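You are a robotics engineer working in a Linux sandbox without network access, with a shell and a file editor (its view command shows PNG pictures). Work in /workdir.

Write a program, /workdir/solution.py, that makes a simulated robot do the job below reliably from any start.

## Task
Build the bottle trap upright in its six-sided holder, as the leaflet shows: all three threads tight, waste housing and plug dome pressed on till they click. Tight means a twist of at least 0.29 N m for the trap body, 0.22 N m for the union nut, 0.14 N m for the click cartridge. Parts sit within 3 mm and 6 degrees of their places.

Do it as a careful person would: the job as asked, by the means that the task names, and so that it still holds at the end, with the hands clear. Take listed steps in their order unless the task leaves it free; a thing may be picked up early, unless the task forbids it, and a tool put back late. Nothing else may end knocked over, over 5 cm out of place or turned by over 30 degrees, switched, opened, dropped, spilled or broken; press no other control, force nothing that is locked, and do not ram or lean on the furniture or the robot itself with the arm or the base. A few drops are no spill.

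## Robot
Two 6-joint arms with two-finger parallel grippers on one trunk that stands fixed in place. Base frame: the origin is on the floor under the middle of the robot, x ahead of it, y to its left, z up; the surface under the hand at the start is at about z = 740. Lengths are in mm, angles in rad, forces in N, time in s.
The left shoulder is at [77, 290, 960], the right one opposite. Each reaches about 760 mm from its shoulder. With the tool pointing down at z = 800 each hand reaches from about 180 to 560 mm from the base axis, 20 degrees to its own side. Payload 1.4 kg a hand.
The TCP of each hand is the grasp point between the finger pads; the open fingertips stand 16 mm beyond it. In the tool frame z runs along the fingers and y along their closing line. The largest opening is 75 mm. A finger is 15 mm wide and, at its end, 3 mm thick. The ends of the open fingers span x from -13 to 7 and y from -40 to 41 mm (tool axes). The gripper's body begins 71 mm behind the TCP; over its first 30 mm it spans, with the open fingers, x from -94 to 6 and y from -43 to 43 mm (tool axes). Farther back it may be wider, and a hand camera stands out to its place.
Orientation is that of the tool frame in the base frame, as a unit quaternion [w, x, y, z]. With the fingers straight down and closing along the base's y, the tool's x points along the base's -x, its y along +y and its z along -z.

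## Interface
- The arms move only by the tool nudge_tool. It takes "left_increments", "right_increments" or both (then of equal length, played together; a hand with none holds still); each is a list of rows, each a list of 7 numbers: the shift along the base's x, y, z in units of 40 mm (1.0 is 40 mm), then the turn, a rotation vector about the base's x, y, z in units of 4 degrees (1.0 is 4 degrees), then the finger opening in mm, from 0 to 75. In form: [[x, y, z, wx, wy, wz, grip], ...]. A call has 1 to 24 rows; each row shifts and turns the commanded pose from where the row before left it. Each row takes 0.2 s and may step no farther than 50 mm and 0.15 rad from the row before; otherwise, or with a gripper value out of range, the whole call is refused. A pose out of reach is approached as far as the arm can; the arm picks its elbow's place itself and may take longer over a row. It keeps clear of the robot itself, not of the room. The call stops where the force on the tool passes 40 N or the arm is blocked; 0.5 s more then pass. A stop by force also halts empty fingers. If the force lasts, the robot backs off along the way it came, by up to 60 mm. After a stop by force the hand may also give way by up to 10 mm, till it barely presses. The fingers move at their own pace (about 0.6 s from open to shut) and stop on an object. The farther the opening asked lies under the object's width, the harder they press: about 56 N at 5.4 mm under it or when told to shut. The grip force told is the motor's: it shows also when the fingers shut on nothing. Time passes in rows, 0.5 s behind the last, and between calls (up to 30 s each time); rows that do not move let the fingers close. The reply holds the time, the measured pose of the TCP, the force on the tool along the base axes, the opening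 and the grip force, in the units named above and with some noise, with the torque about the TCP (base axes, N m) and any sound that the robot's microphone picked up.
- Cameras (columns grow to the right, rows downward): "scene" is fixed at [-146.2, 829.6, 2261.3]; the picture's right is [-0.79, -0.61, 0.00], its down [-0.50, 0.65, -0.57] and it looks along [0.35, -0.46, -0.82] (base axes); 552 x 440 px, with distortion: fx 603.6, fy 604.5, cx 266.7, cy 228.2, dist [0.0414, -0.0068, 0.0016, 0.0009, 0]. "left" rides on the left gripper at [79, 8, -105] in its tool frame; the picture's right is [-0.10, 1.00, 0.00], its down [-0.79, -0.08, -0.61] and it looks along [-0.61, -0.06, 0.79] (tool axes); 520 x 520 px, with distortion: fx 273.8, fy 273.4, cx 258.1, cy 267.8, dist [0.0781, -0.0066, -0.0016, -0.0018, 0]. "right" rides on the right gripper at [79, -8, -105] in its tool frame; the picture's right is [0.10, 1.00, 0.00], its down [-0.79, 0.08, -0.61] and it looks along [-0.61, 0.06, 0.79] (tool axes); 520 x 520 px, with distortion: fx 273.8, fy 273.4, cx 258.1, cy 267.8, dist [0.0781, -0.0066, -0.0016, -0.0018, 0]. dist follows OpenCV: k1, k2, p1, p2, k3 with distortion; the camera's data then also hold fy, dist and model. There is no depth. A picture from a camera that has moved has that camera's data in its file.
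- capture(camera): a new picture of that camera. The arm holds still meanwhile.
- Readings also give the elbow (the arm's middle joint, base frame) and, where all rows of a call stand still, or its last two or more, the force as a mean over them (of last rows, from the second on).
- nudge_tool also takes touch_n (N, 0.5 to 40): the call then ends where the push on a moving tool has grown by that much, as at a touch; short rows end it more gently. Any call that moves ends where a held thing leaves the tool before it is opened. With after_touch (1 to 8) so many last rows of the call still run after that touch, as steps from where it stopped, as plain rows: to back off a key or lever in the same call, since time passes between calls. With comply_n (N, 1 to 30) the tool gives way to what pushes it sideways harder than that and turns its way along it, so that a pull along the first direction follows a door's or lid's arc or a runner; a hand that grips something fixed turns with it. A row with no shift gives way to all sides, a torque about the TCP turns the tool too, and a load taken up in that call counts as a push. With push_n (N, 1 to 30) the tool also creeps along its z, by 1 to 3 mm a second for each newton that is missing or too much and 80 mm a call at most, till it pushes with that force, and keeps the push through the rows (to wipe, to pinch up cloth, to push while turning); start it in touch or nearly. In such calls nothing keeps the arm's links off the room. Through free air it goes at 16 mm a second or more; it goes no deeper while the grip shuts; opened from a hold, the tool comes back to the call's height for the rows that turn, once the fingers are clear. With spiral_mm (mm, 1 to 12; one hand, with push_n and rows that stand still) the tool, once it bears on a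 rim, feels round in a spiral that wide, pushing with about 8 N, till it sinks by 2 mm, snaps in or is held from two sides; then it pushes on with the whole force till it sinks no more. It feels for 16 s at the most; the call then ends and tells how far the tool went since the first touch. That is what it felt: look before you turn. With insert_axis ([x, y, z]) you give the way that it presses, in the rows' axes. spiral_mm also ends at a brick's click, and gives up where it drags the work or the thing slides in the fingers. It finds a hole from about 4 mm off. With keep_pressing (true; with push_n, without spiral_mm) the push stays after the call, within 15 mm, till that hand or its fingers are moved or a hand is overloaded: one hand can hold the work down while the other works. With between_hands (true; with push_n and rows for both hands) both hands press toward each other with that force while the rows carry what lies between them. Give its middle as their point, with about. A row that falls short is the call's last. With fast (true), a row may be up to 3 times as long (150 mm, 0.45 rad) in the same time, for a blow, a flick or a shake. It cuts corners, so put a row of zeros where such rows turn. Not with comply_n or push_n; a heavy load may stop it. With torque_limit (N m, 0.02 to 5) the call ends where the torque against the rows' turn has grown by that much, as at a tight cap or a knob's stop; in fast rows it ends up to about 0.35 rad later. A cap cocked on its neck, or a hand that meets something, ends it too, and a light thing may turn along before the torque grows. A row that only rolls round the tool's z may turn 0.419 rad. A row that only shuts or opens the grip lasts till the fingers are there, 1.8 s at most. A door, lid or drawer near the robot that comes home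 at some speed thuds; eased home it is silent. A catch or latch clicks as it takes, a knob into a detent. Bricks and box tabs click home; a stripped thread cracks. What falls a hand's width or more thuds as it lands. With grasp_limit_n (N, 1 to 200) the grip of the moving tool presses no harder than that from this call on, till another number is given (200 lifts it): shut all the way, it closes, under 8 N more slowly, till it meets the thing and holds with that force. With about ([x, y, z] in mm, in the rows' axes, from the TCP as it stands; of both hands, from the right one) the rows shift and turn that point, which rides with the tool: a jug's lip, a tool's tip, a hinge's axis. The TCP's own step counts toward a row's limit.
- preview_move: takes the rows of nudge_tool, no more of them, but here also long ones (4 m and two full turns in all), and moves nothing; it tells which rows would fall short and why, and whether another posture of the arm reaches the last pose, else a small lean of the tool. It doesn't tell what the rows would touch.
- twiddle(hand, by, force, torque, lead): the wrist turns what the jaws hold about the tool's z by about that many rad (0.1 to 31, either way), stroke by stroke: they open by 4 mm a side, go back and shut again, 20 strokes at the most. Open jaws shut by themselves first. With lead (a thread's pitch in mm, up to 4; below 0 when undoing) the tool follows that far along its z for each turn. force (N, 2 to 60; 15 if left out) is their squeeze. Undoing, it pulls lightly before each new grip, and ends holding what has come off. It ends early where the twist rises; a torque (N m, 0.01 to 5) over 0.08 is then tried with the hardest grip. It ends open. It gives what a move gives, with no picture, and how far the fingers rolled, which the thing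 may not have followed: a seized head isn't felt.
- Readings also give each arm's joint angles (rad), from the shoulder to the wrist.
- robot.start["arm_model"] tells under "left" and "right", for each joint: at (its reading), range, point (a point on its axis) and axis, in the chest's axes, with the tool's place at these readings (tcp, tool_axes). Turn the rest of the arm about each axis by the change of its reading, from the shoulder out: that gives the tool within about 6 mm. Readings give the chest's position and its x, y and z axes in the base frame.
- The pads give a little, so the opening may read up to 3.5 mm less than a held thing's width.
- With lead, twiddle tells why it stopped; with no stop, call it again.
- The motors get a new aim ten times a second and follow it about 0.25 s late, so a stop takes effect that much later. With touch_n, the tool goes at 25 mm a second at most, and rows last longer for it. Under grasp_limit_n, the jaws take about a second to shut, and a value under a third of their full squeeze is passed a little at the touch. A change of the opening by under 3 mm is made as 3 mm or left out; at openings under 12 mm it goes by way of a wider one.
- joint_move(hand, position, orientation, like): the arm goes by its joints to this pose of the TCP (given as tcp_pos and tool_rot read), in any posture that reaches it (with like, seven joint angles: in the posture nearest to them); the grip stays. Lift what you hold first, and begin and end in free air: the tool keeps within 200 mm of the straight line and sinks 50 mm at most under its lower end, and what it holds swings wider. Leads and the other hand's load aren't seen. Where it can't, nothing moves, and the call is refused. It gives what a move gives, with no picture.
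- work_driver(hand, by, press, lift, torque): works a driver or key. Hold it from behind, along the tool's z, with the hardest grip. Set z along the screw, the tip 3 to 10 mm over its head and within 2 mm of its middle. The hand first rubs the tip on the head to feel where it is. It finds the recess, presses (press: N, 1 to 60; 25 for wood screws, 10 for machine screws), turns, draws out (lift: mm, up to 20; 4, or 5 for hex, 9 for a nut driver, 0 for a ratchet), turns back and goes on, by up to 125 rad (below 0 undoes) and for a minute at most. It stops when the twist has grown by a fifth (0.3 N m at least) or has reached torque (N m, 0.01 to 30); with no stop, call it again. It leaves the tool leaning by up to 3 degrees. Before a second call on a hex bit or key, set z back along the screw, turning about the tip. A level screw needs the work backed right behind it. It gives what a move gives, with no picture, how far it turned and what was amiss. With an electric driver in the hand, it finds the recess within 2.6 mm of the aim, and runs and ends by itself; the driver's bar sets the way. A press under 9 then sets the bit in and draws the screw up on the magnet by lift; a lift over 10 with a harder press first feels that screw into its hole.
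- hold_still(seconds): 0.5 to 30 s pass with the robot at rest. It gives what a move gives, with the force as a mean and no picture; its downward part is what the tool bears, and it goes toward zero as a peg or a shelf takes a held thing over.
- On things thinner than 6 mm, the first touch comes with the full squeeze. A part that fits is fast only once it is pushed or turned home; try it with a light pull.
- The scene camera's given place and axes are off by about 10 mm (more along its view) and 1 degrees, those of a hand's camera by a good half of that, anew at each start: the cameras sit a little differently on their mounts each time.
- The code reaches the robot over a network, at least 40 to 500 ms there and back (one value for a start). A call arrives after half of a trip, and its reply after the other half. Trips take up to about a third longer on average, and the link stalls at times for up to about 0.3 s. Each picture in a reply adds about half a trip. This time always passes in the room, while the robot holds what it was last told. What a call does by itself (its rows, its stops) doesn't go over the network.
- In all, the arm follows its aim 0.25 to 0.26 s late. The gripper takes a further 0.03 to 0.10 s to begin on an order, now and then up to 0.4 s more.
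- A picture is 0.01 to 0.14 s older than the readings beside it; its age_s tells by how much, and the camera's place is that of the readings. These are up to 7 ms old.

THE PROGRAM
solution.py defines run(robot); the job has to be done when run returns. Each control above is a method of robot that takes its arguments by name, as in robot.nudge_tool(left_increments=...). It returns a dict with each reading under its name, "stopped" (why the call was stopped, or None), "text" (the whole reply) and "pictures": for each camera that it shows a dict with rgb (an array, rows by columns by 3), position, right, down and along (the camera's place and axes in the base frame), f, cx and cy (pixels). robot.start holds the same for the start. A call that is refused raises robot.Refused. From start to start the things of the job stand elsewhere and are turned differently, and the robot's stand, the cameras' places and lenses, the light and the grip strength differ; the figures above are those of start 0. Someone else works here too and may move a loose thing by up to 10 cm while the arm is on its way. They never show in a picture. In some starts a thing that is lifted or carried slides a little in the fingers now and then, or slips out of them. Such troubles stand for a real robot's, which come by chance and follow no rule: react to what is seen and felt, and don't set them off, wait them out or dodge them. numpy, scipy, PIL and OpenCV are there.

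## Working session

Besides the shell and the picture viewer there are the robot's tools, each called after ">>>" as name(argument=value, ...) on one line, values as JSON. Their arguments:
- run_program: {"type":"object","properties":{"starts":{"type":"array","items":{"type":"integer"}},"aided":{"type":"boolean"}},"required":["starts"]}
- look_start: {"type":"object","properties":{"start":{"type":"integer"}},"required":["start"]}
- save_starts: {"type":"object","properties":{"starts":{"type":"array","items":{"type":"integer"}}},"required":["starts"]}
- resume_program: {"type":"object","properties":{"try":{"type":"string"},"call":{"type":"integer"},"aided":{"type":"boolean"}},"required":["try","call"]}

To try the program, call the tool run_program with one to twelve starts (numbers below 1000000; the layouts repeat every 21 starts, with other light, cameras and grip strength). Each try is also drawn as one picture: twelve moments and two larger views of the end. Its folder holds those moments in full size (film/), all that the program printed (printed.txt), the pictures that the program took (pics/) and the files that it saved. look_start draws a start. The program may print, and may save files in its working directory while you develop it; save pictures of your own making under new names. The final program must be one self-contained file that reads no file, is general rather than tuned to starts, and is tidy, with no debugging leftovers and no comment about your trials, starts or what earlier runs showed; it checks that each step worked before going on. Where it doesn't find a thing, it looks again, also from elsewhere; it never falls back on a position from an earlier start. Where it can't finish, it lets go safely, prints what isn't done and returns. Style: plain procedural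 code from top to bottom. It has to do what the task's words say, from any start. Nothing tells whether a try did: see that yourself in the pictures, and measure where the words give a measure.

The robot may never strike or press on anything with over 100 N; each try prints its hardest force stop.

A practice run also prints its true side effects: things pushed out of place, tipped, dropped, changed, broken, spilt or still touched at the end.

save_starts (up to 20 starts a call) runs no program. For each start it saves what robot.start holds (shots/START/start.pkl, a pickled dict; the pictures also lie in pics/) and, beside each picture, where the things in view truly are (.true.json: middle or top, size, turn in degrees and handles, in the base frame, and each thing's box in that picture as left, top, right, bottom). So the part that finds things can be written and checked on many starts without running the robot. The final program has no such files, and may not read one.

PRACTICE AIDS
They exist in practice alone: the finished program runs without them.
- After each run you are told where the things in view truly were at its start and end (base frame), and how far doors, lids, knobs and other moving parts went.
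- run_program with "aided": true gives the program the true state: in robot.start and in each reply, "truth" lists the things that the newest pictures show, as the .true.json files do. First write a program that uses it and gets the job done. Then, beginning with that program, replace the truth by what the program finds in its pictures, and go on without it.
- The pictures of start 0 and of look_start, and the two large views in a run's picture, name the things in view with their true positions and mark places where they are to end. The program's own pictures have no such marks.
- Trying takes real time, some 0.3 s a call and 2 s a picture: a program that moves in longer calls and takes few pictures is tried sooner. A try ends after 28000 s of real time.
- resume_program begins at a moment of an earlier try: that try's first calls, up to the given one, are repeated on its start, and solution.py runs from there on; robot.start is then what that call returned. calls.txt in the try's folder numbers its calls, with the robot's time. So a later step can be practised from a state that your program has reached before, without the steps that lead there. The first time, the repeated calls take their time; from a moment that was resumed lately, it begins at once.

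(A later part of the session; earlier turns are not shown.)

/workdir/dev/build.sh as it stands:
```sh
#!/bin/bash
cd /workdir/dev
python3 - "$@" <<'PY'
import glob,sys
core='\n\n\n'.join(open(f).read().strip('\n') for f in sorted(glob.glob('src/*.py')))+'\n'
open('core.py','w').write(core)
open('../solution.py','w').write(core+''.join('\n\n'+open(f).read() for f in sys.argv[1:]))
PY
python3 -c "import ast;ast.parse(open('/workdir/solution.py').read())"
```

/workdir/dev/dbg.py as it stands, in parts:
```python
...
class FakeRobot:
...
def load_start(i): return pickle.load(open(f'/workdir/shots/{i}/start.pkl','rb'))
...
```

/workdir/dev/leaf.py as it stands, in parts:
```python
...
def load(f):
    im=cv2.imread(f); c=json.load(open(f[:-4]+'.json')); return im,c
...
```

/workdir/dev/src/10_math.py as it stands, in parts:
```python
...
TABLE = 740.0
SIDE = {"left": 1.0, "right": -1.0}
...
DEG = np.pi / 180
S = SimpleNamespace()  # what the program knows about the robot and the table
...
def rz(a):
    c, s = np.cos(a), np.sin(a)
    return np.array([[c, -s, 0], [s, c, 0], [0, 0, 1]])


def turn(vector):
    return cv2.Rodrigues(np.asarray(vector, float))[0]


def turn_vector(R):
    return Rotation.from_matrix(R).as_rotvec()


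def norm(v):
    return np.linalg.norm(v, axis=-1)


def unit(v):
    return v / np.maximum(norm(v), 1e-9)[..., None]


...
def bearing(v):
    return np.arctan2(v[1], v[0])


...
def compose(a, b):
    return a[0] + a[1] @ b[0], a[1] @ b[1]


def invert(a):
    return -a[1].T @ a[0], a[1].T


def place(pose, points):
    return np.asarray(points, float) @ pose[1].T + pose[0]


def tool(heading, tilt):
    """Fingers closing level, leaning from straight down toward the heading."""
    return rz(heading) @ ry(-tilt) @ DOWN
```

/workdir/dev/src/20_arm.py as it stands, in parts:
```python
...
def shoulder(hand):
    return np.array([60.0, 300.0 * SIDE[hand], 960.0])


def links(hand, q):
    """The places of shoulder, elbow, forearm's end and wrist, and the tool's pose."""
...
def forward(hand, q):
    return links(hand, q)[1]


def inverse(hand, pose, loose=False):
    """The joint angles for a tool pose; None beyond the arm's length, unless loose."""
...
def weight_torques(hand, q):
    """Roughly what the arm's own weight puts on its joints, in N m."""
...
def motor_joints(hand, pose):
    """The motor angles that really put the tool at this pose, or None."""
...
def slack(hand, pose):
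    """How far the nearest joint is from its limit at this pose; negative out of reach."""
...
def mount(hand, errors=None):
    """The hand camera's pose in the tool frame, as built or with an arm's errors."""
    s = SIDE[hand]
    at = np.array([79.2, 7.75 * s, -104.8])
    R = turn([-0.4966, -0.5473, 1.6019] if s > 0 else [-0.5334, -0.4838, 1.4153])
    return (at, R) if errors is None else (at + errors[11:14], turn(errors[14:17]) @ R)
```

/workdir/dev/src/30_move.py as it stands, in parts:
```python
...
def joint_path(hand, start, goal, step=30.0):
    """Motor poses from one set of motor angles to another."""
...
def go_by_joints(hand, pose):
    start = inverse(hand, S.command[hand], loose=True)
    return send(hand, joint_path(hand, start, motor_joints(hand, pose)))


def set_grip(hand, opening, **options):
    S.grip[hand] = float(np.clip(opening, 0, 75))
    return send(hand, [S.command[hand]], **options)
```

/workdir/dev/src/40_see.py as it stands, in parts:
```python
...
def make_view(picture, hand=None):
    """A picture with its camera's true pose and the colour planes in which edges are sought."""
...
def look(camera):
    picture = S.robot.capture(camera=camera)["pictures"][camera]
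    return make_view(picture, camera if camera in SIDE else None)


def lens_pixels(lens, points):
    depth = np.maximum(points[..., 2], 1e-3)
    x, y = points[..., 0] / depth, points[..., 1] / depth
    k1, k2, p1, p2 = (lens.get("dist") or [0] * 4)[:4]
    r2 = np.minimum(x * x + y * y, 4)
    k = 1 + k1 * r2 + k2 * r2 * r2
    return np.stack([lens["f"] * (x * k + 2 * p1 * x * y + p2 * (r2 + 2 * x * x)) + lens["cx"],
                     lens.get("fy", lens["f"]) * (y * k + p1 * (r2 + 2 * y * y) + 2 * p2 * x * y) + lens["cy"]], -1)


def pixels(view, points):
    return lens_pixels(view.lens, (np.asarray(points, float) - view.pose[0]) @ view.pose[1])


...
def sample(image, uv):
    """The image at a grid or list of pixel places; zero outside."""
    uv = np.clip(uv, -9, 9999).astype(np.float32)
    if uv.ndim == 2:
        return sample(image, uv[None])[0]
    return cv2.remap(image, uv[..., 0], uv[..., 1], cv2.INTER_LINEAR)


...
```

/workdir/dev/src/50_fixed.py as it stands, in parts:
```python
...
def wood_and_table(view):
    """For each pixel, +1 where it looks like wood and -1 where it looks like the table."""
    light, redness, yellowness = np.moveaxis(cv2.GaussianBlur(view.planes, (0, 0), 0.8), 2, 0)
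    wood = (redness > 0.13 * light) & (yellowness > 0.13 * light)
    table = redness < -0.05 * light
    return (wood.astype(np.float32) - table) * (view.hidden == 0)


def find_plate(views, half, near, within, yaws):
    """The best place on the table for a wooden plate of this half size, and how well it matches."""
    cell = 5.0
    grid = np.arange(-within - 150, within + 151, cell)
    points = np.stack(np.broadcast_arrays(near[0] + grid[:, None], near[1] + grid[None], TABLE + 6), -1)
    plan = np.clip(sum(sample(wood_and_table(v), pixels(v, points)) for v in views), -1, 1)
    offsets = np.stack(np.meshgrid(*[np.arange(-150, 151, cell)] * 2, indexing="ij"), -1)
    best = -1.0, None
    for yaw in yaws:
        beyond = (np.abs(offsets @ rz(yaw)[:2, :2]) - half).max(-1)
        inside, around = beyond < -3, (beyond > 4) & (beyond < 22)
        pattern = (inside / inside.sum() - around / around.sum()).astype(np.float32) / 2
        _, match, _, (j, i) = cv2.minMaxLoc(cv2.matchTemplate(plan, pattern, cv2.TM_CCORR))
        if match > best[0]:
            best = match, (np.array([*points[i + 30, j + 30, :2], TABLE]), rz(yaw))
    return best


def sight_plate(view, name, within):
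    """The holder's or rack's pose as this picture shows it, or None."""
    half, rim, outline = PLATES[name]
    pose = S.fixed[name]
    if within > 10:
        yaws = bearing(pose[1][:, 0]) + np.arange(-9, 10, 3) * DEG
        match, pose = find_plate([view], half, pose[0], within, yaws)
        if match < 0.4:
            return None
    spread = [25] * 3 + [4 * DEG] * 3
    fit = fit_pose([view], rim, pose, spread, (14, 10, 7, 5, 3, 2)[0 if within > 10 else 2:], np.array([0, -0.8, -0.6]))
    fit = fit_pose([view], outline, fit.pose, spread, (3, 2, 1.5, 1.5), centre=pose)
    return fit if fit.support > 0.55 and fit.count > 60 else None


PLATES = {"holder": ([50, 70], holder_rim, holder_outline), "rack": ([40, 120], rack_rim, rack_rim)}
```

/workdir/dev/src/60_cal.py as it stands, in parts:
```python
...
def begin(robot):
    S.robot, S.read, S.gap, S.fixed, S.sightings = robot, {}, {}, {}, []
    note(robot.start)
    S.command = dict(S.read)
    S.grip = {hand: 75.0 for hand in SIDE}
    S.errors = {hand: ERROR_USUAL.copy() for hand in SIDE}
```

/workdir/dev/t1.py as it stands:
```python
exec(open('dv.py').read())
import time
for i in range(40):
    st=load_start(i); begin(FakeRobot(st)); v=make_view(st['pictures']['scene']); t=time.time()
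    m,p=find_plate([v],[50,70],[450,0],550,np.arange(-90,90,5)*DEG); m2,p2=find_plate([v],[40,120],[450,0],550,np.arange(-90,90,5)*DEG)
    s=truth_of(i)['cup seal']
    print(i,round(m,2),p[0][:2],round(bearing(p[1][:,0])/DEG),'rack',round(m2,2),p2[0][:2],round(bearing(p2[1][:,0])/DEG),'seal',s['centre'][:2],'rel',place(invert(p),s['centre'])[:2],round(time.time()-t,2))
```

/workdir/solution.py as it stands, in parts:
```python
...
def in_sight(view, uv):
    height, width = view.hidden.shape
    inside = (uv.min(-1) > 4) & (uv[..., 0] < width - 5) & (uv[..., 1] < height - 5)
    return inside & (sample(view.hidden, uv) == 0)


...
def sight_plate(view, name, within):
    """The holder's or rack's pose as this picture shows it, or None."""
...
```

```bash
cd /workdir/dev && sed -i 's/(lens.get("dist") or \[0\] \* 4)\[:4\]/lens.get("dist", [0] * 4)[:4]/' src/40_see.py && cat > dv.py <<'EOF'
for _f in ('core','dbg'): exec(compile(open(f'/workdir/dev/{_f}.py').read(),f'/workdir/dev/{_f}.py','exec'))
EOF
./build.sh && python3 t1.py
```

```text
0 0.57 [520.  30.] 5 rack 0.49 [ 460. -230.] 0 seal [465.0, -167.0] rel [ -71.96 -191.46] 0.21
1 0.9 [535. -10.] -5 rack 0.85 [ 480. -260.] 0 seal [465.0, -167.0] rel [ -56.05 -162.5 ] 0.24
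2 0.72 [ 480. -215.] -5 rack 0.55 [ 475. -165.] 5 seal [460.0, -67.0] rel [-32.82 145.69] 0.18
3 0.95 [ 510. -215.] -45 rack 0.86 [ 290. -345.] -45 seal [356.0, -299.0] rel [ -49.5  -168.29] 0.11
4 0.93 [530. 115.] 5 rack 0.86 [ 480. -140.] 0 seal [465.0, -67.0] rel [ -80.62 -175.64] 0.1
5 0.84 [ 510. -290.] 0 rack 0.79 [ 455. -530.] 0 seal [465.0, -467.0] rel [ -45. -177.] 0.11
6 0.96 [505. -60.] 0 rack 0.88 [ 455. -310.] 0 seal [465.0, -217.0] rel [ -40. -157.] 0.1
7 0.93 [525.  30.] -5 rack 0.86 [ 465. -220.] 0 seal [465.0, -117.0] rel [ -46.96 -151.67] 0.1
8 0.89 [ 515. -100.] -5 rack 0.83 [ 460. -355.] 0 seal [465.0, -267.0] rel [ -35.25 -170.72] 0.1
9 0.86 [535. 100.] 5 rack 0.83 [ 475. -145.] 0 seal [470.0, -62.0] rel [ -78.87 -155.72] 0.11
10 0.9 [530. 100.] -5 rack 0.89 [ 465. -150.] 0 seal [465.0, -67.0] rel [ -50.2  -172.03] 0.1
11 0.93 [515. 100.] 0 rack 0.9 [ 460. -150.] 0 seal [462.0, -67.0] rel [ -53. -167.] 0.11
12 0.7 [ 445. -170.] 5 rack 0.83 [ 445. -230.] 0 seal [466.0, -161.0] rel [21.7   7.14] 0.1
13 0.5 [ 550. -140.] 0 rack 0.45 [ 495. -385.] 0 seal [515.0, -317.0] rel [ -35. -177.] 0.11
14 0.71 [ 475. -190.] -5 rack 0.8 [ 475. -130.] 0 seal [462.0, -61.0] rel [-24.19 127.38] 0.1
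15 0.84 [530. 110.] -5 rack 0.84 [ 475. -145.] 0 seal [467.0, -69.0] rel [ -47.16 -183.81] 0.11
16 0.84 [ 495. -205.] -45 rack 0.84 [ 280. -345.] -45 seal [352.0, -305.0] rel [ -30.41 -171.83] 0.1
17 0.85 [520.  10.] 5 rack 0.82 [ 460. -245.] 0 seal [465.0, -167.0] rel [ -70.22 -171.53] 0.11
18 0.65 [ 480. -300.] 5 rack 0.84 [ 480. -360.] 0 seal [465.0, -267.0] rel [-12.07  34.18] 0.11
19 0.91 [525. 105.] -5 rack 0.86 [ 465. -145.] 0 seal [465.0, -67.0] rel [ -44.78 -176.57] 0.1
20 0.83 [ 505. -230.] -45 rack 0.83 [ 295. -370.] -45 seal [357.0, -308.0] rel [ -49.5  -159.81] 0.1
21 0.81 [520.  10.] 5 rack 0.77 [ 460. -240.] -5 seal [465.0, -167.0] rel [ -70.22 -171.53] 0.1
22 0.91 [525.  -5.] -5 rack 0.86 [ 465. -250.] 0 seal [465.0, -167.0] rel [ -45.65 -166.61] 0.1
23 0.71 [510. 110.] 5 rack 0.57 [ 455. -140.] 0 seal [460.0, -67.0] rel [ -65.24 -171.97] 0.11
24 0.87 [ 505. -205.] -45 rack 0.85 [ 290. -345.] -45 seal [356.0, -299.0] rel [ -38.89 -171.83] 0.1
25 0.9 [525. 115.] -5 rack 0.88 [ 465. -130.] 0 seal [465.0, -67.0] rel [ -43.91 -186.54] 0.1
26 0.74 [ 515. -280.] -5 rack 0.53 [ 500. -320.] -20 seal [465.0, -467.0] rel [ -33.51 -190.65] 0.1
27 0.88 [515. -70.] -5 rack 0.79 [ 455. -330.] 0 seal [465.0, -217.0] rel [ -37.  -150.8] 0.11
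28 0.91 [500.  60.] 0 rack 0.85 [ 445. -190.] 0 seal [465.0, -117.0] rel [ -35. -177.] 0.1
29 0.91 [ 535. -105.] -5 rack 0.84 [ 475. -360.] 0 seal [465.0, -267.0] rel [ -55.61 -167.48] 0.1
30 0.91 [530.  90.] -5 rack 0.89 [ 465. -160.] 0 seal [470.0, -62.0] rel [ -46.52 -156.65] 0.1
31 0.91 [515.  95.] -5 rack 0.91 [ 455. -150.] 0 seal [465.0, -67.0] rel [ -35.69 -165.74] 0.11
32 0.85 [505. 105.] 5 rack 0.86 [ 455. -140.] 0 seal [462.0, -67.0] rel [ -57.83 -167.6 ] 0.1
33 0.75 [540.  25.] -5 rack 0.68 [ 480. -230.] 0 seal [466.0, -161.0] rel [ -57.51 -191.74] 0.1
34 0.9 [ 545. -150.] 5 rack 0.83 [ 495. -405.] 0 seal [515.0, -317.0] rel [ -44.44 -163.75] 0.1
35 0.71 [ 515. -165.] -5 rack 0.86 [ 515. -110.] 0 seal [462.0, -61.0] rel [-61.86  98.98] 0.14
36 0.87 [515. 120.] -5 rack 0.86 [ 455. -125.] 0 seal [467.0, -69.0] rel [ -31.34 -192.46] 0.16
37 0.84 [ 510. -225.] -45 rack 0.87 [ 290. -360.] -45 seal [352.0, -305.0] rel [ -55.15 -168.29] 0.19
38 0.89 [535. -15.] 0 rack 0.82 [ 475. -270.] 0 seal [465.0, -167.0] rel [ -70. -152.] 0.22
39 0.92 [525. -80.] 5 rack 0.83 [ 475. -330.] 0 seal [465.0, -267.0] rel [ -76.07 -181.06] 0.19
```

```bash
cd /workdir/dev && python3 - <<'EOF'
s=open('src/50_fixed.py').read()
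a=s.index('def find_plate'); b=s.index('def sight_plate')
s=s[:a]+'''def find_plates(views, plates, near, within, yaws):
    """The best place on the table for a set of wooden plates (middle, half size), and how well it matches."""
    cell = 5.0
    span = cell * (max((norm(np.array(middle)) + norm(np.array(half))) // cell for middle, half in plates) + 6)
    grid = np.arange(-within - span, within + span + 1, cell)
    points = np.stack(np.broadcast_arrays(near[0] + grid[:, None], near[1] + grid[None], TABLE + 6), -1)
    plan = np.clip(sum(sample(wood_and_table(v), pixels(v, points)) for v in views), -1, 1)
    offsets = np.stack(np.meshgrid(*[np.arange(-span, span + 1, cell)] * 2, indexing="ij"), -1)
    best = -1.0, None
    for yaw in yaws:
        beyond = np.min([(np.abs(offsets @ rz(yaw)[:2, :2] - middle) - half).max(-1) for middle, half in plates], 0)
        inside, around = beyond < -3, (beyond > 4) & (beyond < 22)
        pattern = (inside / inside.sum() - around / around.sum()).astype(np.float32) / 2
        _, match, _, (j, i) = cv2.minMaxLoc(cv2.matchTemplate(plan, pattern, cv2.TM_CCORR))
        if match > best[0]:
            best = match, (np.array([near[0] - within + cell * i, near[1] - within + cell * j, TABLE]), rz(yaw))
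    return best


def find_workplace(views):
    """Finds holder and rack roughly; tells how well they match."""
    plates = [([0, 0], PLATES["holder"][0]), (RACK_FROM_HOLDER[:2], PLATES["rack"][0])]
    match, pose = find_plates(views, plates, [450, 0], 550, np.arange(-120, 121, 3) * DEG)
    S.fixed = {"holder": pose, "rack": (place(pose, RACK_FROM_HOLDER), pose[1])}
    return match


'''+s[b:]
s=s.replace("find_plate([view], half, pose[0], within, yaws)","find_plates([view], [([0, 0], half)], pose[0], within, yaws)")
s+="RACK_FROM_HOLDER = np.array([-55.0, -248.0, 0.0])\n"
open('src/50_fixed.py','w').write(s)
EOF
cat > e2.py <<'EOF'
import pickle
def run(robot):
    begin(robot); rng=np.random.default_rng(int(abs(S.read['left'][0][1])*10)); log=[]
    park={h:(np.array([230,520*SIDE[h],990.]),tool(0.5*SIDE[h],0.15)) for h in SIDE}
    for h in SIDE: go_by_joints(h,park[h])
    sc=look('scene'); print(find_workplace([sc]),S.fixed)
    def snap(h,tag):
        v=look(h); log.append(dict(hand=h,pic=v.lens,gap=S.gap[h],tag=tag,read=dict(S.read),text=S.reply['text'],prev=prev[0]))
    def low(pose): return place(pose,[[0,40,16],[0,-40,16],[110,0,-105],[100,30,-80],[100,-30,-80],[0,75,-70],[0,-75,-70],[-94,43,-71],[-94,-43,-71]])
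    def safe(pose):
        P=low(pose); Q=place(invert(S.fixed['holder']),P)
        return P[:,2].min()>875 and Q[:,0].max()<150
    prev=[None]
    for h in SIDE:
        for g in (60,45,30,15,0,75):
            set_grip(h,g); snap(h,'gap')
        qs=[]
        for _ in range(20000):
            T=S.fixed['holder' if rng.random()<0.75 else 'rack'][0]
            az=bearing(T-shoulder(h))
            R=tool(az+rng.uniform(-2,2),rng.uniform(-0.5,1.1))@rz(rng.normal()*0.3)
            cR=R@mount(h)[1]; d=cR@unit(np.array([rng.uniform(-.35,.35),rng.uniform(-.55,-.35),1]))
            if d[2]>-0.5: continue
            cam=T-d*rng.uniform(210,420); pose=(cam-R@mount(h)[0],R)
            if slack(h,pose)>0.05 and safe(pose) and pose[0][1]*SIDE[h]>-250: qs.append(motor_joints(h,pose))
            if len(qs)>=30: break
        q=inverse(h,S.command[h],True)
        while qs:
            order=np.argsort([np.abs(a-q).max() for a in qs])
            k=next((k for k in order if all(safe(p) for p in joint_path(h,q,qs[k]))),None)
            if k is None: break
            prev[0]=q; q=qs.pop(k); go_by_joints(h,forward(h,q)); snap(h,'cal')
        up=(S.command[h][0]*[1,1,0]+[0,0,max(S.command[h][0][2],960)],S.command[h][1])
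        if slack(h,up)>0: go_by_joints(h,up)
        go_by_joints(h,park[h])
    if abs(bearing(S.fixed['holder'][1][:,0]))<0.3:
        go_by_joints('left',(np.array([330,170,980.]),tool(-1.4,1.15)))
        for R in (tool(0,0.78),tool(0,0),tool(1.4,0),tool(1.2,1.2),tool(-0.9,0.5)):
            go_by_joints('right',(np.array([400,-60,950.]),R)); snap('left','mutual')
        go_by_joints('right',park['right'])
    pickle.dump((S.fixed,log),open('log.pkl','wb'))
EOF
./build.sh e2.py; cat > t1.py <<'EOF'
exec(open('dv.py').read())
for i in range(40):
    st=load_start(i); begin(FakeRobot(st)); v=make_view(st['pictures']['scene'])
    m=find_workplace([v]); p=S.fixed['holder']
    print(i,round(m,2),p[0][:2],round(bearing(p[1][:,0])/DEG),end=' | ')
EOF
python3 t1.py
```

```text
0 0.51 [515.  25.] 0 | 1 0.87 [535. -10.] 0 | 2 0.57 [535.  90.] 0 | 3 0.87 [ 510. -210.] -45 | 4 0.88 [530. 115.] 0 | 5 0.81 [ 510. -285.] 0 | 6 0.9 [505. -60.] 0 | 7 0.88 [520.  25.] 0 | 8 0.84 [ 515. -100.] 0 | 9 0.84 [535. 100.] 0 | 10 0.89 [530.  95.] -3 | 11 0.92 [515. 100.] 0 | 12 0.56 [510.  15.] -3 | 13 0.47 [ 550. -140.] 0 | 14 0.69 [530. 115.] 0 | 15 0.82 [530. 110.] 0 | 16 0.84 [ 500. -205.] -45 | 17 0.81 [525.   5.] -3 | 18 0.54 [ 535. -115.] 0 | 19 0.87 [530. 100.] -3 | 20 0.81 [ 510. -235.] -45 | 21 0.78 [520.  10.] 0 | 22 0.88 [530.  -5.] -3 | 23 0.63 [510. 110.] 0 | 24 0.85 [ 505. -210.] -45 | 25 0.89 [520. 115.] 0 | 26 0.52 [ 515. -275.] 0 | 27 0.81 [510. -75.] 0 | 28 0.87 [500.  60.] 0 | 29 0.86 [ 530. -105.] 0 | 30 0.88 [530.  85.] -3 | 31 0.9 [510.  95.] 0 | 32 0.86 [510. 105.] 0 | 33 0.68 [535.  25.] 0 | 34 0.85 [ 545. -155.] 0 | 35 0.77 [570. 140.] 0 | 36 0.86 [520. 120.] -3 | 37 0.85 [ 510. -220.] -45 | 38 0.83 [530. -15.] 0 | 39 0.87 [530. -80.] 0 | 
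```

>>> run_program(starts=[4,3,8,1], aided=true)

```text
start 4: the program ran to its end; ended at 235 s after 163 calls; force stops 0; side effects: none; picture: runs/006_start4/film.png
truly, at the start (base frame, mm): trap cup middle [582.0, 220.0, 769.0], turned -92.0 degrees; cup seal middle [465.0, -67.0, 756.0], turned -90.0 degrees; dip tube middle [535.0, 350.0, 790.0], turned 80.0 degrees; cone washer middle [461.0, -156.0, 758.0], turned -90.0 degrees; basin gasket middle [565.0, -330.0, 744.0], turned -114.0 degrees; waste strainer middle [386.0, 62.0, 751.0], turned -11.0 degrees; trap body middle [376.0, 333.0, 766.0], turned -132.0 degrees; union nut middle [645.0, 116.0, 752.0], turned 27.0 degrees; waste housing middle [482.0, 447.0, 764.0], turned -172.0 degrees; click cartridge middle [638.0, -213.0, 751.0], turned 82.0 degrees; plug dome middle [599.0, -86.0, 751.0], turned -59.0 degrees
truly, at the end (base frame, mm): trap cup middle [582.0, 220.0, 769.0], turned -92.0 degrees; cup seal middle [465.0, -67.0, 756.0], turned -90.0 degrees; cone washer middle [461.0, -156.0, 758.0], turned -90.0 degrees; basin gasket middle [565.0, -330.0, 744.0], turned -114.0 degrees; waste strainer middle [386.0, 62.0, 751.0], turned -11.0 degrees; trap body middle [376.0, 333.0, 766.0], turned -132.0 degrees; union nut middle [645.0, 116.0, 752.0], turned 27.0 degrees; waste housing middle [482.0, 447.0, 764.0], turned -172.0 degrees; click cartridge middle [638.0, -213.0, 751.0], turned 82.0 degrees; plug dome middle [599.0, -86.0, 751.0], turned -59.0 degrees
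0.8817182779312134 {'holder': (array([530., 115., 740.]), array([[ 1., -0.,  0.],
       [ 0.,  1.,  0.],
       [ 0.,  0.,  1.]])), 'rack': (array([ 475., -133.,  740.]), array([[ 1., -0.,  0.],
       [ 0.,  1.,  0.],
       [ 0.,  0.,  1.]]))}

start 3: the program ran to its end; ended at 161 s after 153 calls; force stops 0; side effects: none; picture: runs/006_start3/film.png
truly, at the start (base frame, mm): trap cup middle [386.0, -95.0, 769.0], turned 112.0 degrees; cup seal middle [356.0, -299.0, 756.0], turned -138.0 degrees; dip tube middle [588.0, -27.0, 790.0], turned 158.0 degrees; cone washer middle [304.0, -354.0, 758.0], turned -135.0 degrees; basin gasket middle [626.0, -97.0, 744.0], turned -161.0 degrees; waste strainer middle [438.0, -432.0, 751.0], turned 71.0 degrees; trap body middle [686.0, -160.0, 766.0], turned -142.0 degrees; union nut middle [402.0, -204.0, 752.0], turned -18.0 degrees; waste housing middle [711.0, -22.0, 764.0], turned 124.0 degrees; click cartridge middle [501.0, -279.0, 759.0], turned -12.0 degrees; plug dome middle [382.0, -580.0, 751.0], turned 154.0 degrees; leaflet middle [751.0, -384.0, 873.0], turned -126.0 degrees
truly, at the end (base frame, mm): trap cup middle [386.0, -95.0, 769.0], turned 112.0 degrees; cup seal middle [356.0, -299.0, 756.0], turned -138.0 degrees; dip tube middle [588.0, -27.0, 790.0], turned 158.0 degrees; cone washer middle [304.0, -354.0, 758.0], turned -135.0 degrees; basin gasket middle [626.0, -97.0, 744.0], turned -161.0 degrees; waste strainer middle [438.0, -432.0, 751.0], turned 71.0 degrees; trap body middle [686.0, -160.0, 766.0], turned -142.0 degrees; union nut middle [402.0, -204.0, 752.0], turned -18.0 degrees; waste housing middle [711.0, -22.0, 764.0], turned 124.0 degrees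; click cartridge middle [501.0, -279.0, 759.0], turned -12.0 degrees; plug dome middle [382.0, -580.0, 751.0], turned 154.0 degrees
0.8765393495559692 {'holder': (array([ 510., -210.,  740.]), array([[ 0.70710678,  0.70710678,  0.        ],
       [-0.70710678,  0.70710678,  0.        ],
       [ 0.        ,  0.        ,  1.        ]])), 'rack': (array([ 295.7466453 , -346.47160877,  740.        ]), array([[ 0.70710678,  0.70710678,  0.        ],
       [-0.70710678,  0.70710678,  0.        ],
       [ 0.        ,  0.        ,  1.        ]]))}

start 8: the program ran to its end; ended at 191 s after 163 calls; force stops 0; side effects: none; picture: runs/006_start8/film.png
truly, at the start (base frame, mm): trap cup middle [455.0, 152.0, 769.0], turned 176.0 degrees; cup seal middle [465.0, -267.0, 756.0], turned -90.0 degrees; dip tube middle [610.0, 33.0, 790.0], turned 149.0 degrees; cone washer middle [465.0, -335.0, 758.0], turned -90.0 degrees; basin gasket middle [626.0, -143.0, 744.0], turned 111.0 degrees; waste strainer middle [579.0, -257.0, 751.0], turned 128.0 degrees; trap body middle [329.0, 227.0, 766.0], turned -176.0 degrees; union nut middle [332.0, -91.0, 752.0], turned 150.0 degrees; waste housing middle [646.0, 179.0, 764.0], turned 34.0 degrees; click cartridge middle [341.0, -212.0, 751.0], turned 105.0 degrees; plug dome middle [376.0, -508.0, 751.0], turned 77.0 degrees
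truly, at the end (base frame, mm): trap cup middle [455.0, 152.0, 769.0], turned 176.0 degrees; cup seal middle [465.0, -267.0, 756.0], turned -90.0 degrees; dip tube middle [610.0, 33.0, 790.0], turned 149.0 degrees; cone washer middle [465.0, -335.0, 758.0], turned -90.0 degrees; basin gasket middle [626.0, -143.0, 744.0], turned 111.0 degrees; waste strainer middle [579.0, -257.0, 751.0], turned 128.0 degrees; trap body middle [329.0, 227.0, 766.0], turned -176.0 degrees; union nut middle [332.0, -91.0, 752.0], turned 150.0 degrees; waste housing middle [646.0, 179.0, 764.0], turned 34.0 degrees; click cartridge middle [341.0, -212.0, 751.0], turned 105.0 degrees; plug dome middle [376.0, -508.0, 751.0], turned 77.0 degrees
0.8415026068687439 {'holder': (array([ 515., -100.,  740.]), array([[ 1., -0.,  0.],
       [ 0.,  1.,  0.],
       [ 0.,  0.,  1.]])), 'rack': (array([ 460., -348.,  740.]), array([[ 1., -0.,  0.],
       [ 0.,  1.,  0.],
       [ 0.,  0.,  1.]]))}

start 1: the program ran to its end; ended at 169 s after 163 calls; force stops 0; side effects: none; picture: runs/006_start1/film.png
truly, at the start (base frame, mm): trap cup middle [553.0, 189.0, 769.0], turned -149.0 degrees; cup seal middle [465.0, -167.0, 756.0], turned -90.0 degrees; dip tube middle [597.0, 370.0, 790.0], turned 178.0 degrees; cone washer middle [469.0, -237.0, 758.0], turned -91.0 degrees; basin gasket middle [352.0, -49.0, 744.0], turned 95.0 degrees; waste strainer middle [397.0, 38.0, 751.0], turned -173.0 degrees; trap body middle [317.0, 142.0, 766.0], turned 79.0 degrees; union nut middle [507.0, 373.0, 752.0], turned 146.0 degrees; waste housing middle [463.0, 271.0, 764.0], turned -91.0 degrees; click cartridge middle [644.0, -232.0, 751.0], turned 151.0 degrees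; plug dome middle [672.0, -414.0, 751.0], turned 20.0 degrees
truly, at the end (base frame, mm): trap cup middle [553.0, 189.0, 769.0], turned -149.0 degrees; cup seal middle [465.0, -167.0, 756.0], turned -90.0 degrees; dip tube middle [597.0, 370.0, 790.0], turned 178.0 degrees; cone washer middle [469.0, -237.0, 758.0], turned -91.0 degrees; basin gasket middle [352.0, -49.0, 744.0], turned 95.0 degrees; waste strainer middle [397.0, 38.0, 751.0], turned -173.0 degrees; trap body middle [317.0, 142.0, 766.0], turned 79.0 degrees; waste housing middle [463.0, 271.0, 764.0], turned -91.0 degrees; click cartridge middle [644.0, -232.0, 751.0], turned 151.0 degrees; plug dome middle [672.0, -414.0, 751.0], turned 20.0 degrees
0.8684262037277222 {'holder': (array([535., -10., 740.]), array([[ 1., -0.,  0.],
       [ 0.,  1.,  0.],
       [ 0.,  0.,  1.]])), 'rack': (array([ 480., -258.,  740.]), array([[ 1., -0.,  0.],
       [ 0.,  1.,  0.],
       [ 0.,  0.,  1.]]))}
```

```bash
cd /workdir/dev
ls -la --time-style=full-iso ../runs/006_start*/log.pkl ../runs/006_start*/solution.py
cat > c1.py <<'EOF'
exec(open('dv.py').read())
import time
TRUE={4:(520,100,0),8:(520,-100,0),1:(520,0,0),3:(514.2,-228.6,-45)}
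out={}
for s in (4,8,1,3):
    fixed,log=pickle.load(open(f'../runs/006_start{s}/log.pkl','rb'))
    begin(FakeRobot(load_start(s))); S.fixed=fixed; res=[]; t=time.time()
    for i,e in enumerate(log):
        if e['tag']!='cal': continue
        S.gap[e['hand']]=e['gap']; v=make_view(e['pic'],e['hand'])
        for name in ('holder','rack'):
            if not in_sight(v,pixels(v,S.fixed[name][0][None]))[0]: continue
            f=sight_plate(v,name,100)
            if f is None: print(s,i,name,'fail'); continue
            res.append(dict(i=i,hand=e['hand'],name=name,read=v.read,cam=v.pose,pose=f.pose,info=f.information,sup=f.support,n=f.count,prev=e['prev']))
    print(s,len(res),time.time()-t,np.percentile([r['sup'] for r in res],[0,10,50,90]))
    out[s]=res
pickle.dump(out,open('c1.pkl','wb'))
EOF
python3 c1.py
```

```text
-rw-r--r-- 1 agent agent 62595134 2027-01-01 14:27:38.840662625 +0000 ../runs/006_start1/log.pkl
-rw-r--r-- 1 agent agent    22483 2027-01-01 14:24:18.028705080 +0000 ../runs/006_start1/solution.py
-rw-r--r-- 1 agent agent 58528554 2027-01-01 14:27:29.380662173 +0000 ../runs/006_start3/log.pkl
-rw-r--r-- 1 agent agent    22483 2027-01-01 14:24:18.181625858 +0000 ../runs/006_start3/solution.py
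-rw-r--r-- 1 agent agent 62595128 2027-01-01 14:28:23.948664782 +0000 ../runs/006_start4/log.pkl
-rw-r--r-- 1 agent agent    22483 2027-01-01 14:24:18.588123293 +0000 ../runs/006_start4/solution.py
-rw-r--r-- 1 agent agent 62595257 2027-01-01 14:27:51.320663222 +0000 ../runs/006_start8/log.pkl
-rw-r--r-- 1 agent agent    22483 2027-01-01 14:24:18.298050581 +0000 ../runs/006_start8/solution.py
4 6 holder fail
4 6 rack fail
4 14 rack fail
4 22 rack fail
4 62 rack fail
4 63 rack fail
4 80 2.475255012512207 [0.61 0.77 0.86 0.95]
8 7 rack fail
8 11 rack fail
8 19 rack fail
8 83 2.4773457050323486 [0.79 0.84 0.91 0.96]
1 17 rack fail
1 19 rack fail
1 24 rack fail
1 34 rack fail
1 48 holder fail
1 55 rack fail
1 67 rack fail
1 79 2.375807523727417 [0.66 0.82 0.89 0.95]
3 7 rack fail
3 28 rack fail
3 29 rack fail
3 34 rack fail
3 35 rack fail
3 50 rack fail
3 59 rack fail
3 64 rack fail
3 65 rack fail
3 78 2.500072479248047 [0.63 0.72 0.78 0.91]
```

```bash
cd /workdir/dev && df -h /workdir | tail -1 && cat > c2.py <<'EOF'
exec(open('dv.py').read())
import sys
TRUE={4:(520,100,0),8:(520,-100,0),1:(520,0,0),3:(514.2,-228.6,-45)}
D=pickle.load(open('c1.pkl','rb'))
def solve(s,hand,mode,show=False):
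    R=[r for r in D[s] if r['hand']==hand]
    for r in R:
        C=np.linalg.inv(r['info']+np.diag([1e-3]*3+[1]*3))*2+np.diag([0.2**2]*3+[(0.05*DEG)**2]*3)
        r['W']=np.linalg.cholesky(np.linalg.inv(C)).T; r['q']=inverse(hand,r['read'],True); r['tau']=weight_torques(hand,r['q']); r['dir']=np.sign(r['q']-r['prev'])
    def diffs(x):
        e=x[:17]; H=(np.array([TRUE[s][0]+x[17],TRUE[s][1]+x[18],TABLE+x[19]]),rz(TRUE[s][2]*DEG+x[20]))
        F={'holder':H,'rack':(place(H,RACK_FROM_HOLDER+[x[21],x[22],0]),H[1]@rz(x[23]))}
        out=[]
        for r in R:
            q=r['q']; dq=e[:6]+np.r_[0,e[6:11]]*r['tau']
            if 'back' in mode: dq=dq+x[24:30]*r['dir']
            if 'sign' in mode: dq=dq+x[30:36]*np.tanh(r['tau']/0.05)
            if 'gain' in mode: dq=dq+x[36:42]*(q-[0,.5,1.4,1,1.57,0])
            tl=forward(hand,q+dq)
            if 'link' in mode:
                pts,_=links(hand,q+dq); tl=(tl[0]+x[42]*unit(pts[1]-pts[0])+x[43]*unit(pts[2]-pts[1])+x[44]*unit(pts[3]-pts[2]),tl[1])
            if 'base' in mode: tl=(shoulder(hand)+turn([x[45],x[46],0])@(tl[0]-shoulder(hand)),turn([x[45],x[46],0])@tl[1])
            cam=compose(tl,mount(hand,e))
            p=compose(r['cam'],compose(invert(cam),F[r['name']]))
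            out.append(np.r_[p[0]-r['pose'][0],turn_vector(p[1]@r['pose'][1].T)])
        return np.array(out)
    sp=np.r_[[4*DEG]*6,[2*DEG]*5,[5]*3,[1*DEG]*3,[10,10,5,2*DEG,3,3,1*DEG],[0.5*DEG]*12,[0.03]*6,[3]*3,[1*DEG]*2]
    if 'fixw' in mode: sp[17:21]=[.01,.01,.01,.0001]
    def res(x): x=x*sp; return np.r_[np.concatenate([r['W']@d for r,d in zip(R,diffs(x))]),x/sp]
    sol=least_squares(res,np.zeros(47),loss='soft_l1',f_scale=1.5,max_nfev=12); x=sol.x*sp
    d=diffs(x)[[r['name']=='holder' for r in R]]; d[:,3:]/=DEG
    print(s,hand[0],mode,'cost %.0f'%sol.cost,'rms',np.sqrt((d**2).mean(0)),'off',x[:6]/DEG,'give',x[6:11]/DEG,'mnt',x[11:14],x[14:17]/DEG,'H',x[17:20],'rack',x[21:23])
    for k,a,b,u in (('back',24,30,DEG),('sign',30,36,DEG),('gain',36,42,.01),('link',42,45,1),('base',45,47,DEG)):
        if k in mode: print('      ',k,x[a:b]/u)
    return x
np.set_printoptions(linewidth=250)
if __name__=='__main__':
  for s in eval(sys.argv[1]):
    for hand in SIDE:
        for mode in sys.argv[2:]: solve(s,hand,mode)
EOF
(python3 c2.py 4,8 plain back,sign,gain,link,base > o1.txt & python3 c2.py 1,3 plain back,sign,gain,link,base > o2.txt; wait); cat o1.txt o2.txt
```

```text
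/dev/vda        252G  1.9G   80G   3% /
4 l plain cost 355 rms [1.14 0.88 0.85 0.25 0.36 0.22] off [ 0.83  0.63 -0.22  1.14  3.57  1.5 ] give [ 0.01  0.01  0.22 -0.45  0.  ] mnt [-1.78 -2.15  1.47] [ 0.47 -0.03  0.08] H [-5.03  2.22  0.05] rack [ 0.02 -0.43]
4 l back,sign,gain,link,base cost 359 rms [0.92 0.7  0.86 0.3  0.24 0.3 ] off [ 0.96  0.95 -0.1   0.49  3.6   1.41] give [-0.01  0.02  0.2  -0.19  0.  ] mnt [-1.17 -2.06  0.88] [ 0.42 -0.02  0.08] H [-3.1   1.85  0.12] rack [-0.03 -0.25]
       back [-0.03 -0.06 -0.01  0.03  0.01 -0.02]
       sign [-0.    0.01 -0.    0.01 -0.06  0.  ]
       gain [-0.39 -0.43 -0.26  0.23  0.71  0.1 ]
       link [-0.    0.15  0.09]
       base [ 0.05 -0.02]
4 r plain cost 598 rms [1.43 1.58 1.07 0.28 0.86 0.46] off [-0.27 -0.76 -0.59  0.97  0.98  1.28] give [ 0.09  0.13  0.79 -0.18  0.01] mnt [ 5.78 -2.98 -2.08] [0.22 0.58 0.3 ] H [-3.06 -1.53 -0.43] rack [-0.05 -1.23]
4 r back,sign,gain,link,base cost 824 rms [2.05 2.45 1.22 0.38 0.64 0.47] off [-0.36 -0.4  -0.49  0.06  0.99  1.07] give [0.06 0.22 0.66 0.06 0.01] mnt [ 2.26 -1.48 -0.95] [0.25 0.32 0.18] H [-0.32  0.11 -0.07] rack [ 0.03 -0.23]
       back [-0.08 -0.01 -0.02 -0.02  0.02 -0.03]
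       sign [-0.   -0.01 -0.01  0.08  0.02  0.01]
       gain [ 0.13  0.12 -0.16 -0.39 -0.4  -0.35]
       link [ 0.1  -0.03 -0.17]
       base [-0.06 -0.13]
8 l plain cost 426 rms [1.17 1.16 0.96 0.21 0.64 0.24] off [-0.62  0.55  1.22  3.15  0.8  -0.35] give [ 0.01 -0.3   0.38  0.68  0.34] mnt [-7.92 -7.42  2.21] [-0.11 -0.32  0.6 ] H [-6.98  3.89  0.99] rack [-0.46 -3.54]
8 l back,sign,gain,link,base cost 359 rms [0.86 1.36 0.76 0.19 0.36 0.19] off [-0.11  1.81  0.39  2.48  0.83 -0.09] give [-0.07 -0.19  0.54 -0.33 -0.01] mnt [-6.19 -5.4   2.11] [ 0.08 -0.37  0.43] H [-4.79  2.81 -0.1 ] rack [-0.14 -2.34]
       back [ 0.02 -0.03 -0.01 -0.01 -0.05 -0.01]
       sign [-0.    0.03  0.01  0.04  0.12 -0.01]
       gain [-0.56  0.57  0.09  0.52  0.59 -0.51]
       link [0.39 0.08 0.11]
       base [ 0.51 -0.5 ]
8 r plain cost 511 rms [1.57 1.26 1.85 0.31 1.03 0.2 ] off [-0.92  0.67  0.04  0.42 -1.86  4.42] give [ 0.02 -0.03  0.03 -0.12  0.01] mnt [-3.53  1.48  0.8 ] [-0.08 -0.6   0.17] H [-3.51  0.43 -0.02] rack [-0.55 -0.55]
8 r back,sign,gain,link,base cost 301 rms [0.89 0.72 0.94 0.36 0.65 0.24] off [-0.91  0.48  0.09 -0.1  -1.99  4.49] give [-0.02  0.1  -0.05  0.12  0.02] mnt [-5.03  2.34  1.39] [ 0.12 -0.63  0.1 ] H [-2.86  0.1   0.48] rack [-0.48 -1.86]
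       back [ 0.01 -0.03 -0.03 -0.01 -0.06  0.03]
       sign [0.   0.01 0.   0.06 0.02 0.02]
       gain [ 0.04 -0.14 -0.38  0.33  0.15  0.19]
       link [-0.17 -0.13  0.29]
       base [-0.46 -0.14]
1 l plain cost 234 rms [0.64 0.83 0.43 0.37 0.42 0.26] off [-0.34  0.3  -0.23  0.17 -0.69 -1.07] give [-0.    0.02  0.33  0.05 -0.66] mnt [-2.67  1.22  6.61] [-0.51  0.1  -0.05] H [-0.04 -1.79  1.44] rack [-0.79 -2.76]
1 l back,sign,gain,link,base cost 160 rms [0.59 0.8  0.56 0.24 0.23 0.19] off [-0.41  0.3  -0.38  0.37 -0.76 -1.26] give [-0.07  0.19 -0.15 -1.02 -0.39] mnt [-2.78  2.13  6.5 ] [-0.23  0.04 -0.12] H [-1.15 -0.16  3.78] rack [-0.54 -2.06]
       back [ 0.01 -0.06 -0.03 -0.03 -0.06 -0.02]
       sign [-0.    0.   -0.01 -0.14  0.07 -0.49]
       gain [ 0.25  0.42 -1.02 -1.32 -0.47 -0.31]
       link [-0.46  0.1   1.21]
       base [ 0.28 -0.51]
1 r plain cost 1332 rms [3.54 4.73 2.66 0.82 0.74 0.4 ] off [ 0.88 -1.04 -0.36 -0.22 -0.13 -5.15] give [ 0.01  0.13  0.5   0.24 -0.  ] mnt [ 2.77 -0.34 -1.29] [ 0.08  0.37 -0.31] H [ 1.16  1.77 -0.06] rack [-0.02 -0.1 ]
1 r back,sign,gain,link,base cost 1101 rms [3.19 3.75 2.2  0.66 0.66 0.45] off [ 0.76 -0.88 -0.34 -0.04 -0.19 -5.36] give [-0.02  0.13  0.41  0.18 -0.  ] mnt [ 2.6  -0.3  -1.15] [ 0.09  0.34 -0.32] H [ 0.98  1.47 -0.08] rack [ 0.01 -0.07]
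       back [-0.04  0.02 -0.01 -0.11 -0.08 -0.01]
       sign [-0.   -0.01 -0.01  0.05  0.09 -0.  ]
       gain [ 0.18  0.26 -0.31 -0.28 -0.78  0.06]
       link [ 0.01 -0.1  -0.16]
       base [-0.11 -0.14]
3 l plain cost 1161 rms [2.95 3.54 2.85 1.2  0.76 0.39] off [-1.03 -0.27  0.12  1.06  2.59 -0.41] give [ 0.05  0.04  0.23 -0.03  0.  ] mnt [ 0.17  0.53 -0.34] [-0.16 -0.03 -0.02] H [-0.41 -0.38 -0.21] rack [-0.04 -0.12]
3 l back,sign,gain,link,base cost 1299 rms [4.   4.07 4.29 1.44 0.87 0.49] off [-1.12 -0.04  0.12  0.39  2.2  -0.56] give [ 0.02  0.14  0.09 -0.    0.  ] mnt [ 0.1   0.29 -0.13] [-0.1  -0.01  0.01] H [-0.47 -0.48 -0.06] rack [-0.01 -0.05]
       back [-0.01 -0.    0.02  0.   -0.01 -0.01]
       sign [-0.   -0.    0.    0.01  0.    0.  ]
       gain [-0.36  0.02 -0.12  0.01  0.01 -0.17]
       link [-0.01 -0.02 -0.03]
       base [ 0.04 -0.08]
3 r plain cost 399 rms [1.14 1.29 1.38 0.36 0.48 0.13] off [ 0.71 -0.6  -0.21 -0.8   1.98 -2.18] give [ 0.06  0.06  0.49 -0.18  0.  ] mnt [ 3.29  1.29 -0.05] [-0.04  0.51 -0.27] H [-1.81 -0.72  0.36] rack [ 0.09 -1.24]
3 r back,sign,gain,link,base cost 255 rms [0.99 0.92 0.71 0.33 0.3  0.14] off [ 0.83 -0.09 -0.31 -1.25  2.2  -2.2 ] give [ 0.02  0.11  0.24 -0.05  0.  ] mnt [ 3.74  0.96 -0.23] [ 0.02  0.41 -0.24] H [-1.1 -0.9  0.6] rack [ 0.   -1.57]
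       back [-0.   -0.04 -0.01  0.02  0.03  0.02]
       sign [ 0.   -0.   -0.    0.08  0.01  0.  ]
       gain [ 0.02 -0.08  0.05  0.12 -0.16 -0.06]
       link [0.04 0.06 0.06]
       base [-0.02 -0.11]
```

```bash
cd /workdir/dev && python3 - <<'EOF'
s=open('c2.py').read()
s=s.replace("    sol=least_squares(res,np.zeros(47),loss='soft_l1',f_scale=1.5,max_nfev=12); x=sol.x*sp\n","""    x=np.zeros(47)
    for it in range(6):
        r0=res(x); 
        if it<3: J=np.stack([(res(x+1e-3*e)-r0)/1e-3 for e in np.eye(47)],1)
        st=np.zeros(47)
        for k in range(5):
            rr=(r0+J@st)[:-47].reshape(-1,6); w=np.r_[np.repeat(1/(1+(rr**2).sum(1)/25),6) if it else np.ones(rr.size),np.ones(47)]
            st=-np.linalg.solve(J.T@(J*w[:,None]),J.T@(w*r0))
        x=x+st
    rr=res(x)[:-47].reshape(-1,6); sol=SimpleNamespace(cost=np.median((rr**2).sum(1))*10); x=x*sp
""").replace("np.sqrt((d**2).mean(0))","1.48*np.median(abs(d),0)")
open('c2.py','w').write(s)
EOF
export OMP_NUM_THREADS=1; (python3 c2.py 4,8 plain back,sign,gain,link,base > o1.txt & python3 c2.py 1,3 plain back,sign,gain,link,base > o2.txt; wait); cat o1.txt o2.txt
```

```text
4 l plain cost 72 rms [0.42 0.86 0.48 0.25 0.35 0.19] off [ 0.93  0.07 -0.64  1.45  3.57  1.51] give [ 0.01  0.09  0.08 -0.41  1.65] mnt [-2.   -1.28  3.53] [0.55 0.06 0.  ] H [-5.22  2.19  2.29] rack [-0.53 -2.75]
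4 l back,sign,gain,link,base cost 75 rms [0.25 0.82 0.52 0.31 0.2  0.23] off [ 0.89  0.45 -0.13  1.34  3.59  1.55] give [ 0.03 -0.01  0.45 -1.43  0.34] mnt [-1.84 -1.27  5.92] [0.56 0.02 0.  ] H [-4.09  1.65  0.34] rack [-0.54 -2.97]
       back [-0.03 -0.03 -0.01 -0.02 -0.02  0.02]
       sign [ 0.    0.01 -0.    0.11 -0.03  0.44]
       gain [ 0.29  0.22  0.27  0.11 -1.41  0.1 ]
       link [ 0.28 -0.24  2.18]
       base [-0.31 -0.66]
4 r plain cost 177 rms [1.15 0.95 0.82 0.33 0.94 0.32] off [-0.14 -0.09 -0.97  1.31  1.17  1.53] give [ 0.05  0.22  0.01 -0.4   5.34] mnt [ 7.67 -3.65 -6.34] [ 0.09 -0.04  0.37] H [-5.12 -2.29  0.78] rack [ 0.45 -2.99]
4 r back,sign,gain,link,base cost 68 rms [0.83 1.12 0.68 0.19 0.26 0.19] off [-0.18 -0.08  0.39  0.52  1.04  1.54] give [ 0.1   0.05  0.36 -0.55  0.14] mnt [ 6.76 -4.02 -3.56] [-0.02  0.15  0.4 ] H [-3.08 -1.86  0.16] rack [-0.79 -3.46]
       back [-0.01 -0.01  0.   -0.01 -0.06 -0.03]
       sign [ 0.   -0.    0.01  0.17  0.08  0.24]
       gain [ 0.5   0.04  0.71  0.67 -0.35  0.03]
       link [ 0.2  -1.27 -0.1 ]
       base [-0.27 -1.23]
8 l plain cost 176 rms [1.07 1.   0.79 0.22 0.9  0.26] off [-0.54  0.6   0.95  2.9   0.79 -0.15] give [ 0.01 -0.25  0.5   0.47  1.32] mnt [-8.05 -7.22  1.9 ] [-0.2  -0.28  0.59] H [-6.89  3.3   0.9 ] rack [-0.72 -3.49]
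8 l back,sign,gain,link,base cost 93 rms [0.77 0.54 0.51 0.24 0.17 0.2 ] off [-0.38  1.88 -0.28  2.35  0.79 -0.17] give [-0.05 -0.06  0.96 -2.79 -0.02] mnt [-9.83 -6.53  3.28] [-0.07 -0.03  0.52] H [-3.56  1.23  4.  ] rack [-0.48 -2.62]
       back [ 0.02 -0.02  0.   -0.02 -0.05  0.01]
       sign [ 0.    0.03 -0.    0.04  0.08  0.04]
       gain [-0.12  1.21  0.55  0.89 -1.91 -0.44]
       link [-0.55 -0.4  -0.18]
       base [-0.18 -1.  ]
8 r plain cost 167 rms [0.99 1.09 1.37 0.28 0.77 0.19] off [-1.02  0.23 -1.45  0.83 -2.01  4.58] give [0.03 0.2  0.03 0.73 3.28] mnt [-5.42  4.02  3.63] [ 0.44 -0.45 -0.03] H [-1.52  1.76  1.59] rack [-0.15 -3.22]
8 r back,sign,gain,link,base cost 62 rms [0.4  0.78 0.82 0.55 0.27 0.2 ] off [-1.1  -0.72 -1.    1.15 -2.13  4.52] give [ 0.08  0.19 -0.07 -0.39  0.25] mnt [-6.33  4.14  7.77] [ 0.42 -0.3  -0.04] H [-0.92  1.03  3.9 ] rack [-0.75 -3.06]
       back [ 0.04 -0.04 -0.02  0.   -0.02  0.01]
       sign [ 0.   -0.01 -0.02  0.1   0.1   0.27]
       gain [ 0.57  0.03  0.05 -0.7  -0.81  0.25]
       link [0.9  0.1  1.15]
       base [-0.36 -0.86]
1 l plain cost 170 rms [0.49 0.98 0.52 0.41 0.65 0.29] off [-0.33  0.32 -0.44  0.16 -0.71 -1.06] give [-0.    0.07  0.31  0.27 -0.63] mnt [-2.68  1.3   6.88] [-0.5   0.09 -0.06] H [-0.23 -1.7   0.54] rack [-0.93 -2.82]
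1 l back,sign,gain,link,base cost 84 rms [0.45 0.85 0.62 0.34 0.29 0.16] off [-0.34  0.74  0.23 -0.04 -0.74 -1.26] give [-0.1   0.12 -0.24 -1.16 -0.39] mnt [-3.18  2.37  6.65] [-0.25  0.11 -0.14] H [ 0.24 -1.14  5.08] rack [-0.52 -2.19]
       back [ 0.   -0.06 -0.03 -0.03 -0.07 -0.03]
       sign [ 0.    0.01  0.    0.08  0.08 -0.49]
       gain [ 0.15  0.25 -1.53 -1.47 -0.57 -0.35]
       link [0.46 1.54 0.06]
       base [ 0.11 -0.66]
1 r plain cost 162 rms [1.22 1.04 1.49 0.25 0.6  0.21] off [ 0.15  0.22  0.71 -0.75 -0.11 -6.7 ] give [ 0.04 -0.21  0.56 -0.01  0.62] mnt [  6.89   2.26 -13.66] [ 0.22  0.21 -0.65] H [ 0.36 -1.89  0.07] rack [-0.12 -3.29]
1 r back,sign,gain,link,base cost 68 rms [0.7  1.24 0.89 0.36 0.21 0.19] off [ 0.36 -0.7  -0.85 -0.59 -0.14 -6.61] give [ 0.14  0.07  0.38 -0.18 -0.28] mnt [ 7.51  1.65 -9.75] [ 0.15  0.23 -0.6 ] H [4.38 0.1  0.21] rack [-0.36 -4.  ]
       back [-0.   -0.06 -0.04 -0.03 -0.05 -0.15]
       sign [ 0.   -0.01 -0.01  0.08  0.08 -0.34]
       gain [-0.23 -0.04  0.93  0.72 -0.17 -0.03]
       link [1.02 2.7  0.26]
       base [-0.21 -0.55]
3 l plain cost 271 rms [1.5  1.67 1.04 0.23 0.31 0.43] off [-0.14  1.52  1.69  2.65  3.04  0.91] give [-0.01 -0.5   0.65 -1.33  0.54] mnt [  2.72   0.74 -12.68] [-1.05 -0.47 -0.11] H [-8.16  6.4   1.81] rack [-0.76 -4.4 ]
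3 l back,sign,gain,link,base cost 171 rms [1.22 1.16 1.02 0.38 0.25 0.37] off [0.11 2.34 1.55 1.51 3.07 0.95] give [ 0.06 -0.61  1.49  3.49 -0.48] mnt [  1.4    1.64 -12.5 ] [-0.9  -0.11 -0.19] H [-4.54  2.76  0.41] rack [-0.78 -4.25]
       back [ 0.01 -0.01 -0.    0.06 -0.04  0.07]
       sign [ 0.    0.04  0.02  0.02  0.13 -0.46]
       gain [-0.37 -0.6   1.37  1.91  3.77 -0.77]
       link [ 1.04 -1.69 -1.49]
       base [-0.09 -0.44]
3 r plain cost 111 rms [0.77 0.81 0.59 0.4  0.32 0.19] off [ 0.77 -0.03 -0.52 -0.46  2.22 -2.12] give [ 0.02  0.    0.25 -0.54  0.87] mnt [ 5.05  2.48 -1.53] [ 0.21  0.32 -0.37] H [-1.54 -0.72  4.25] rack [ 0.38 -2.97]
3 r back,sign,gain,link,base cost 88 rms [0.8  0.77 0.54 0.43 0.27 0.18] off [ 0.78 -1.31 -0.59 -0.29  2.18 -2.13] give [0.19 0.03 0.24 1.71 0.24] mnt [5.02 2.23 1.61] [ 0.17  0.44 -0.35] H [-0.1  -0.61  4.54] rack [-0.03 -3.17]
       back [ 0.01 -0.01  0.    0.    0.03 -0.  ]
       sign [ 0.   -0.02 -0.01  0.03  0.03  0.31]
       gain [ 0.24 -1.57  0.27  0.01  0.82 -0.09]
       link [ 1.33  1.14 -0.26]
       base [-0.01 -0.65]
```

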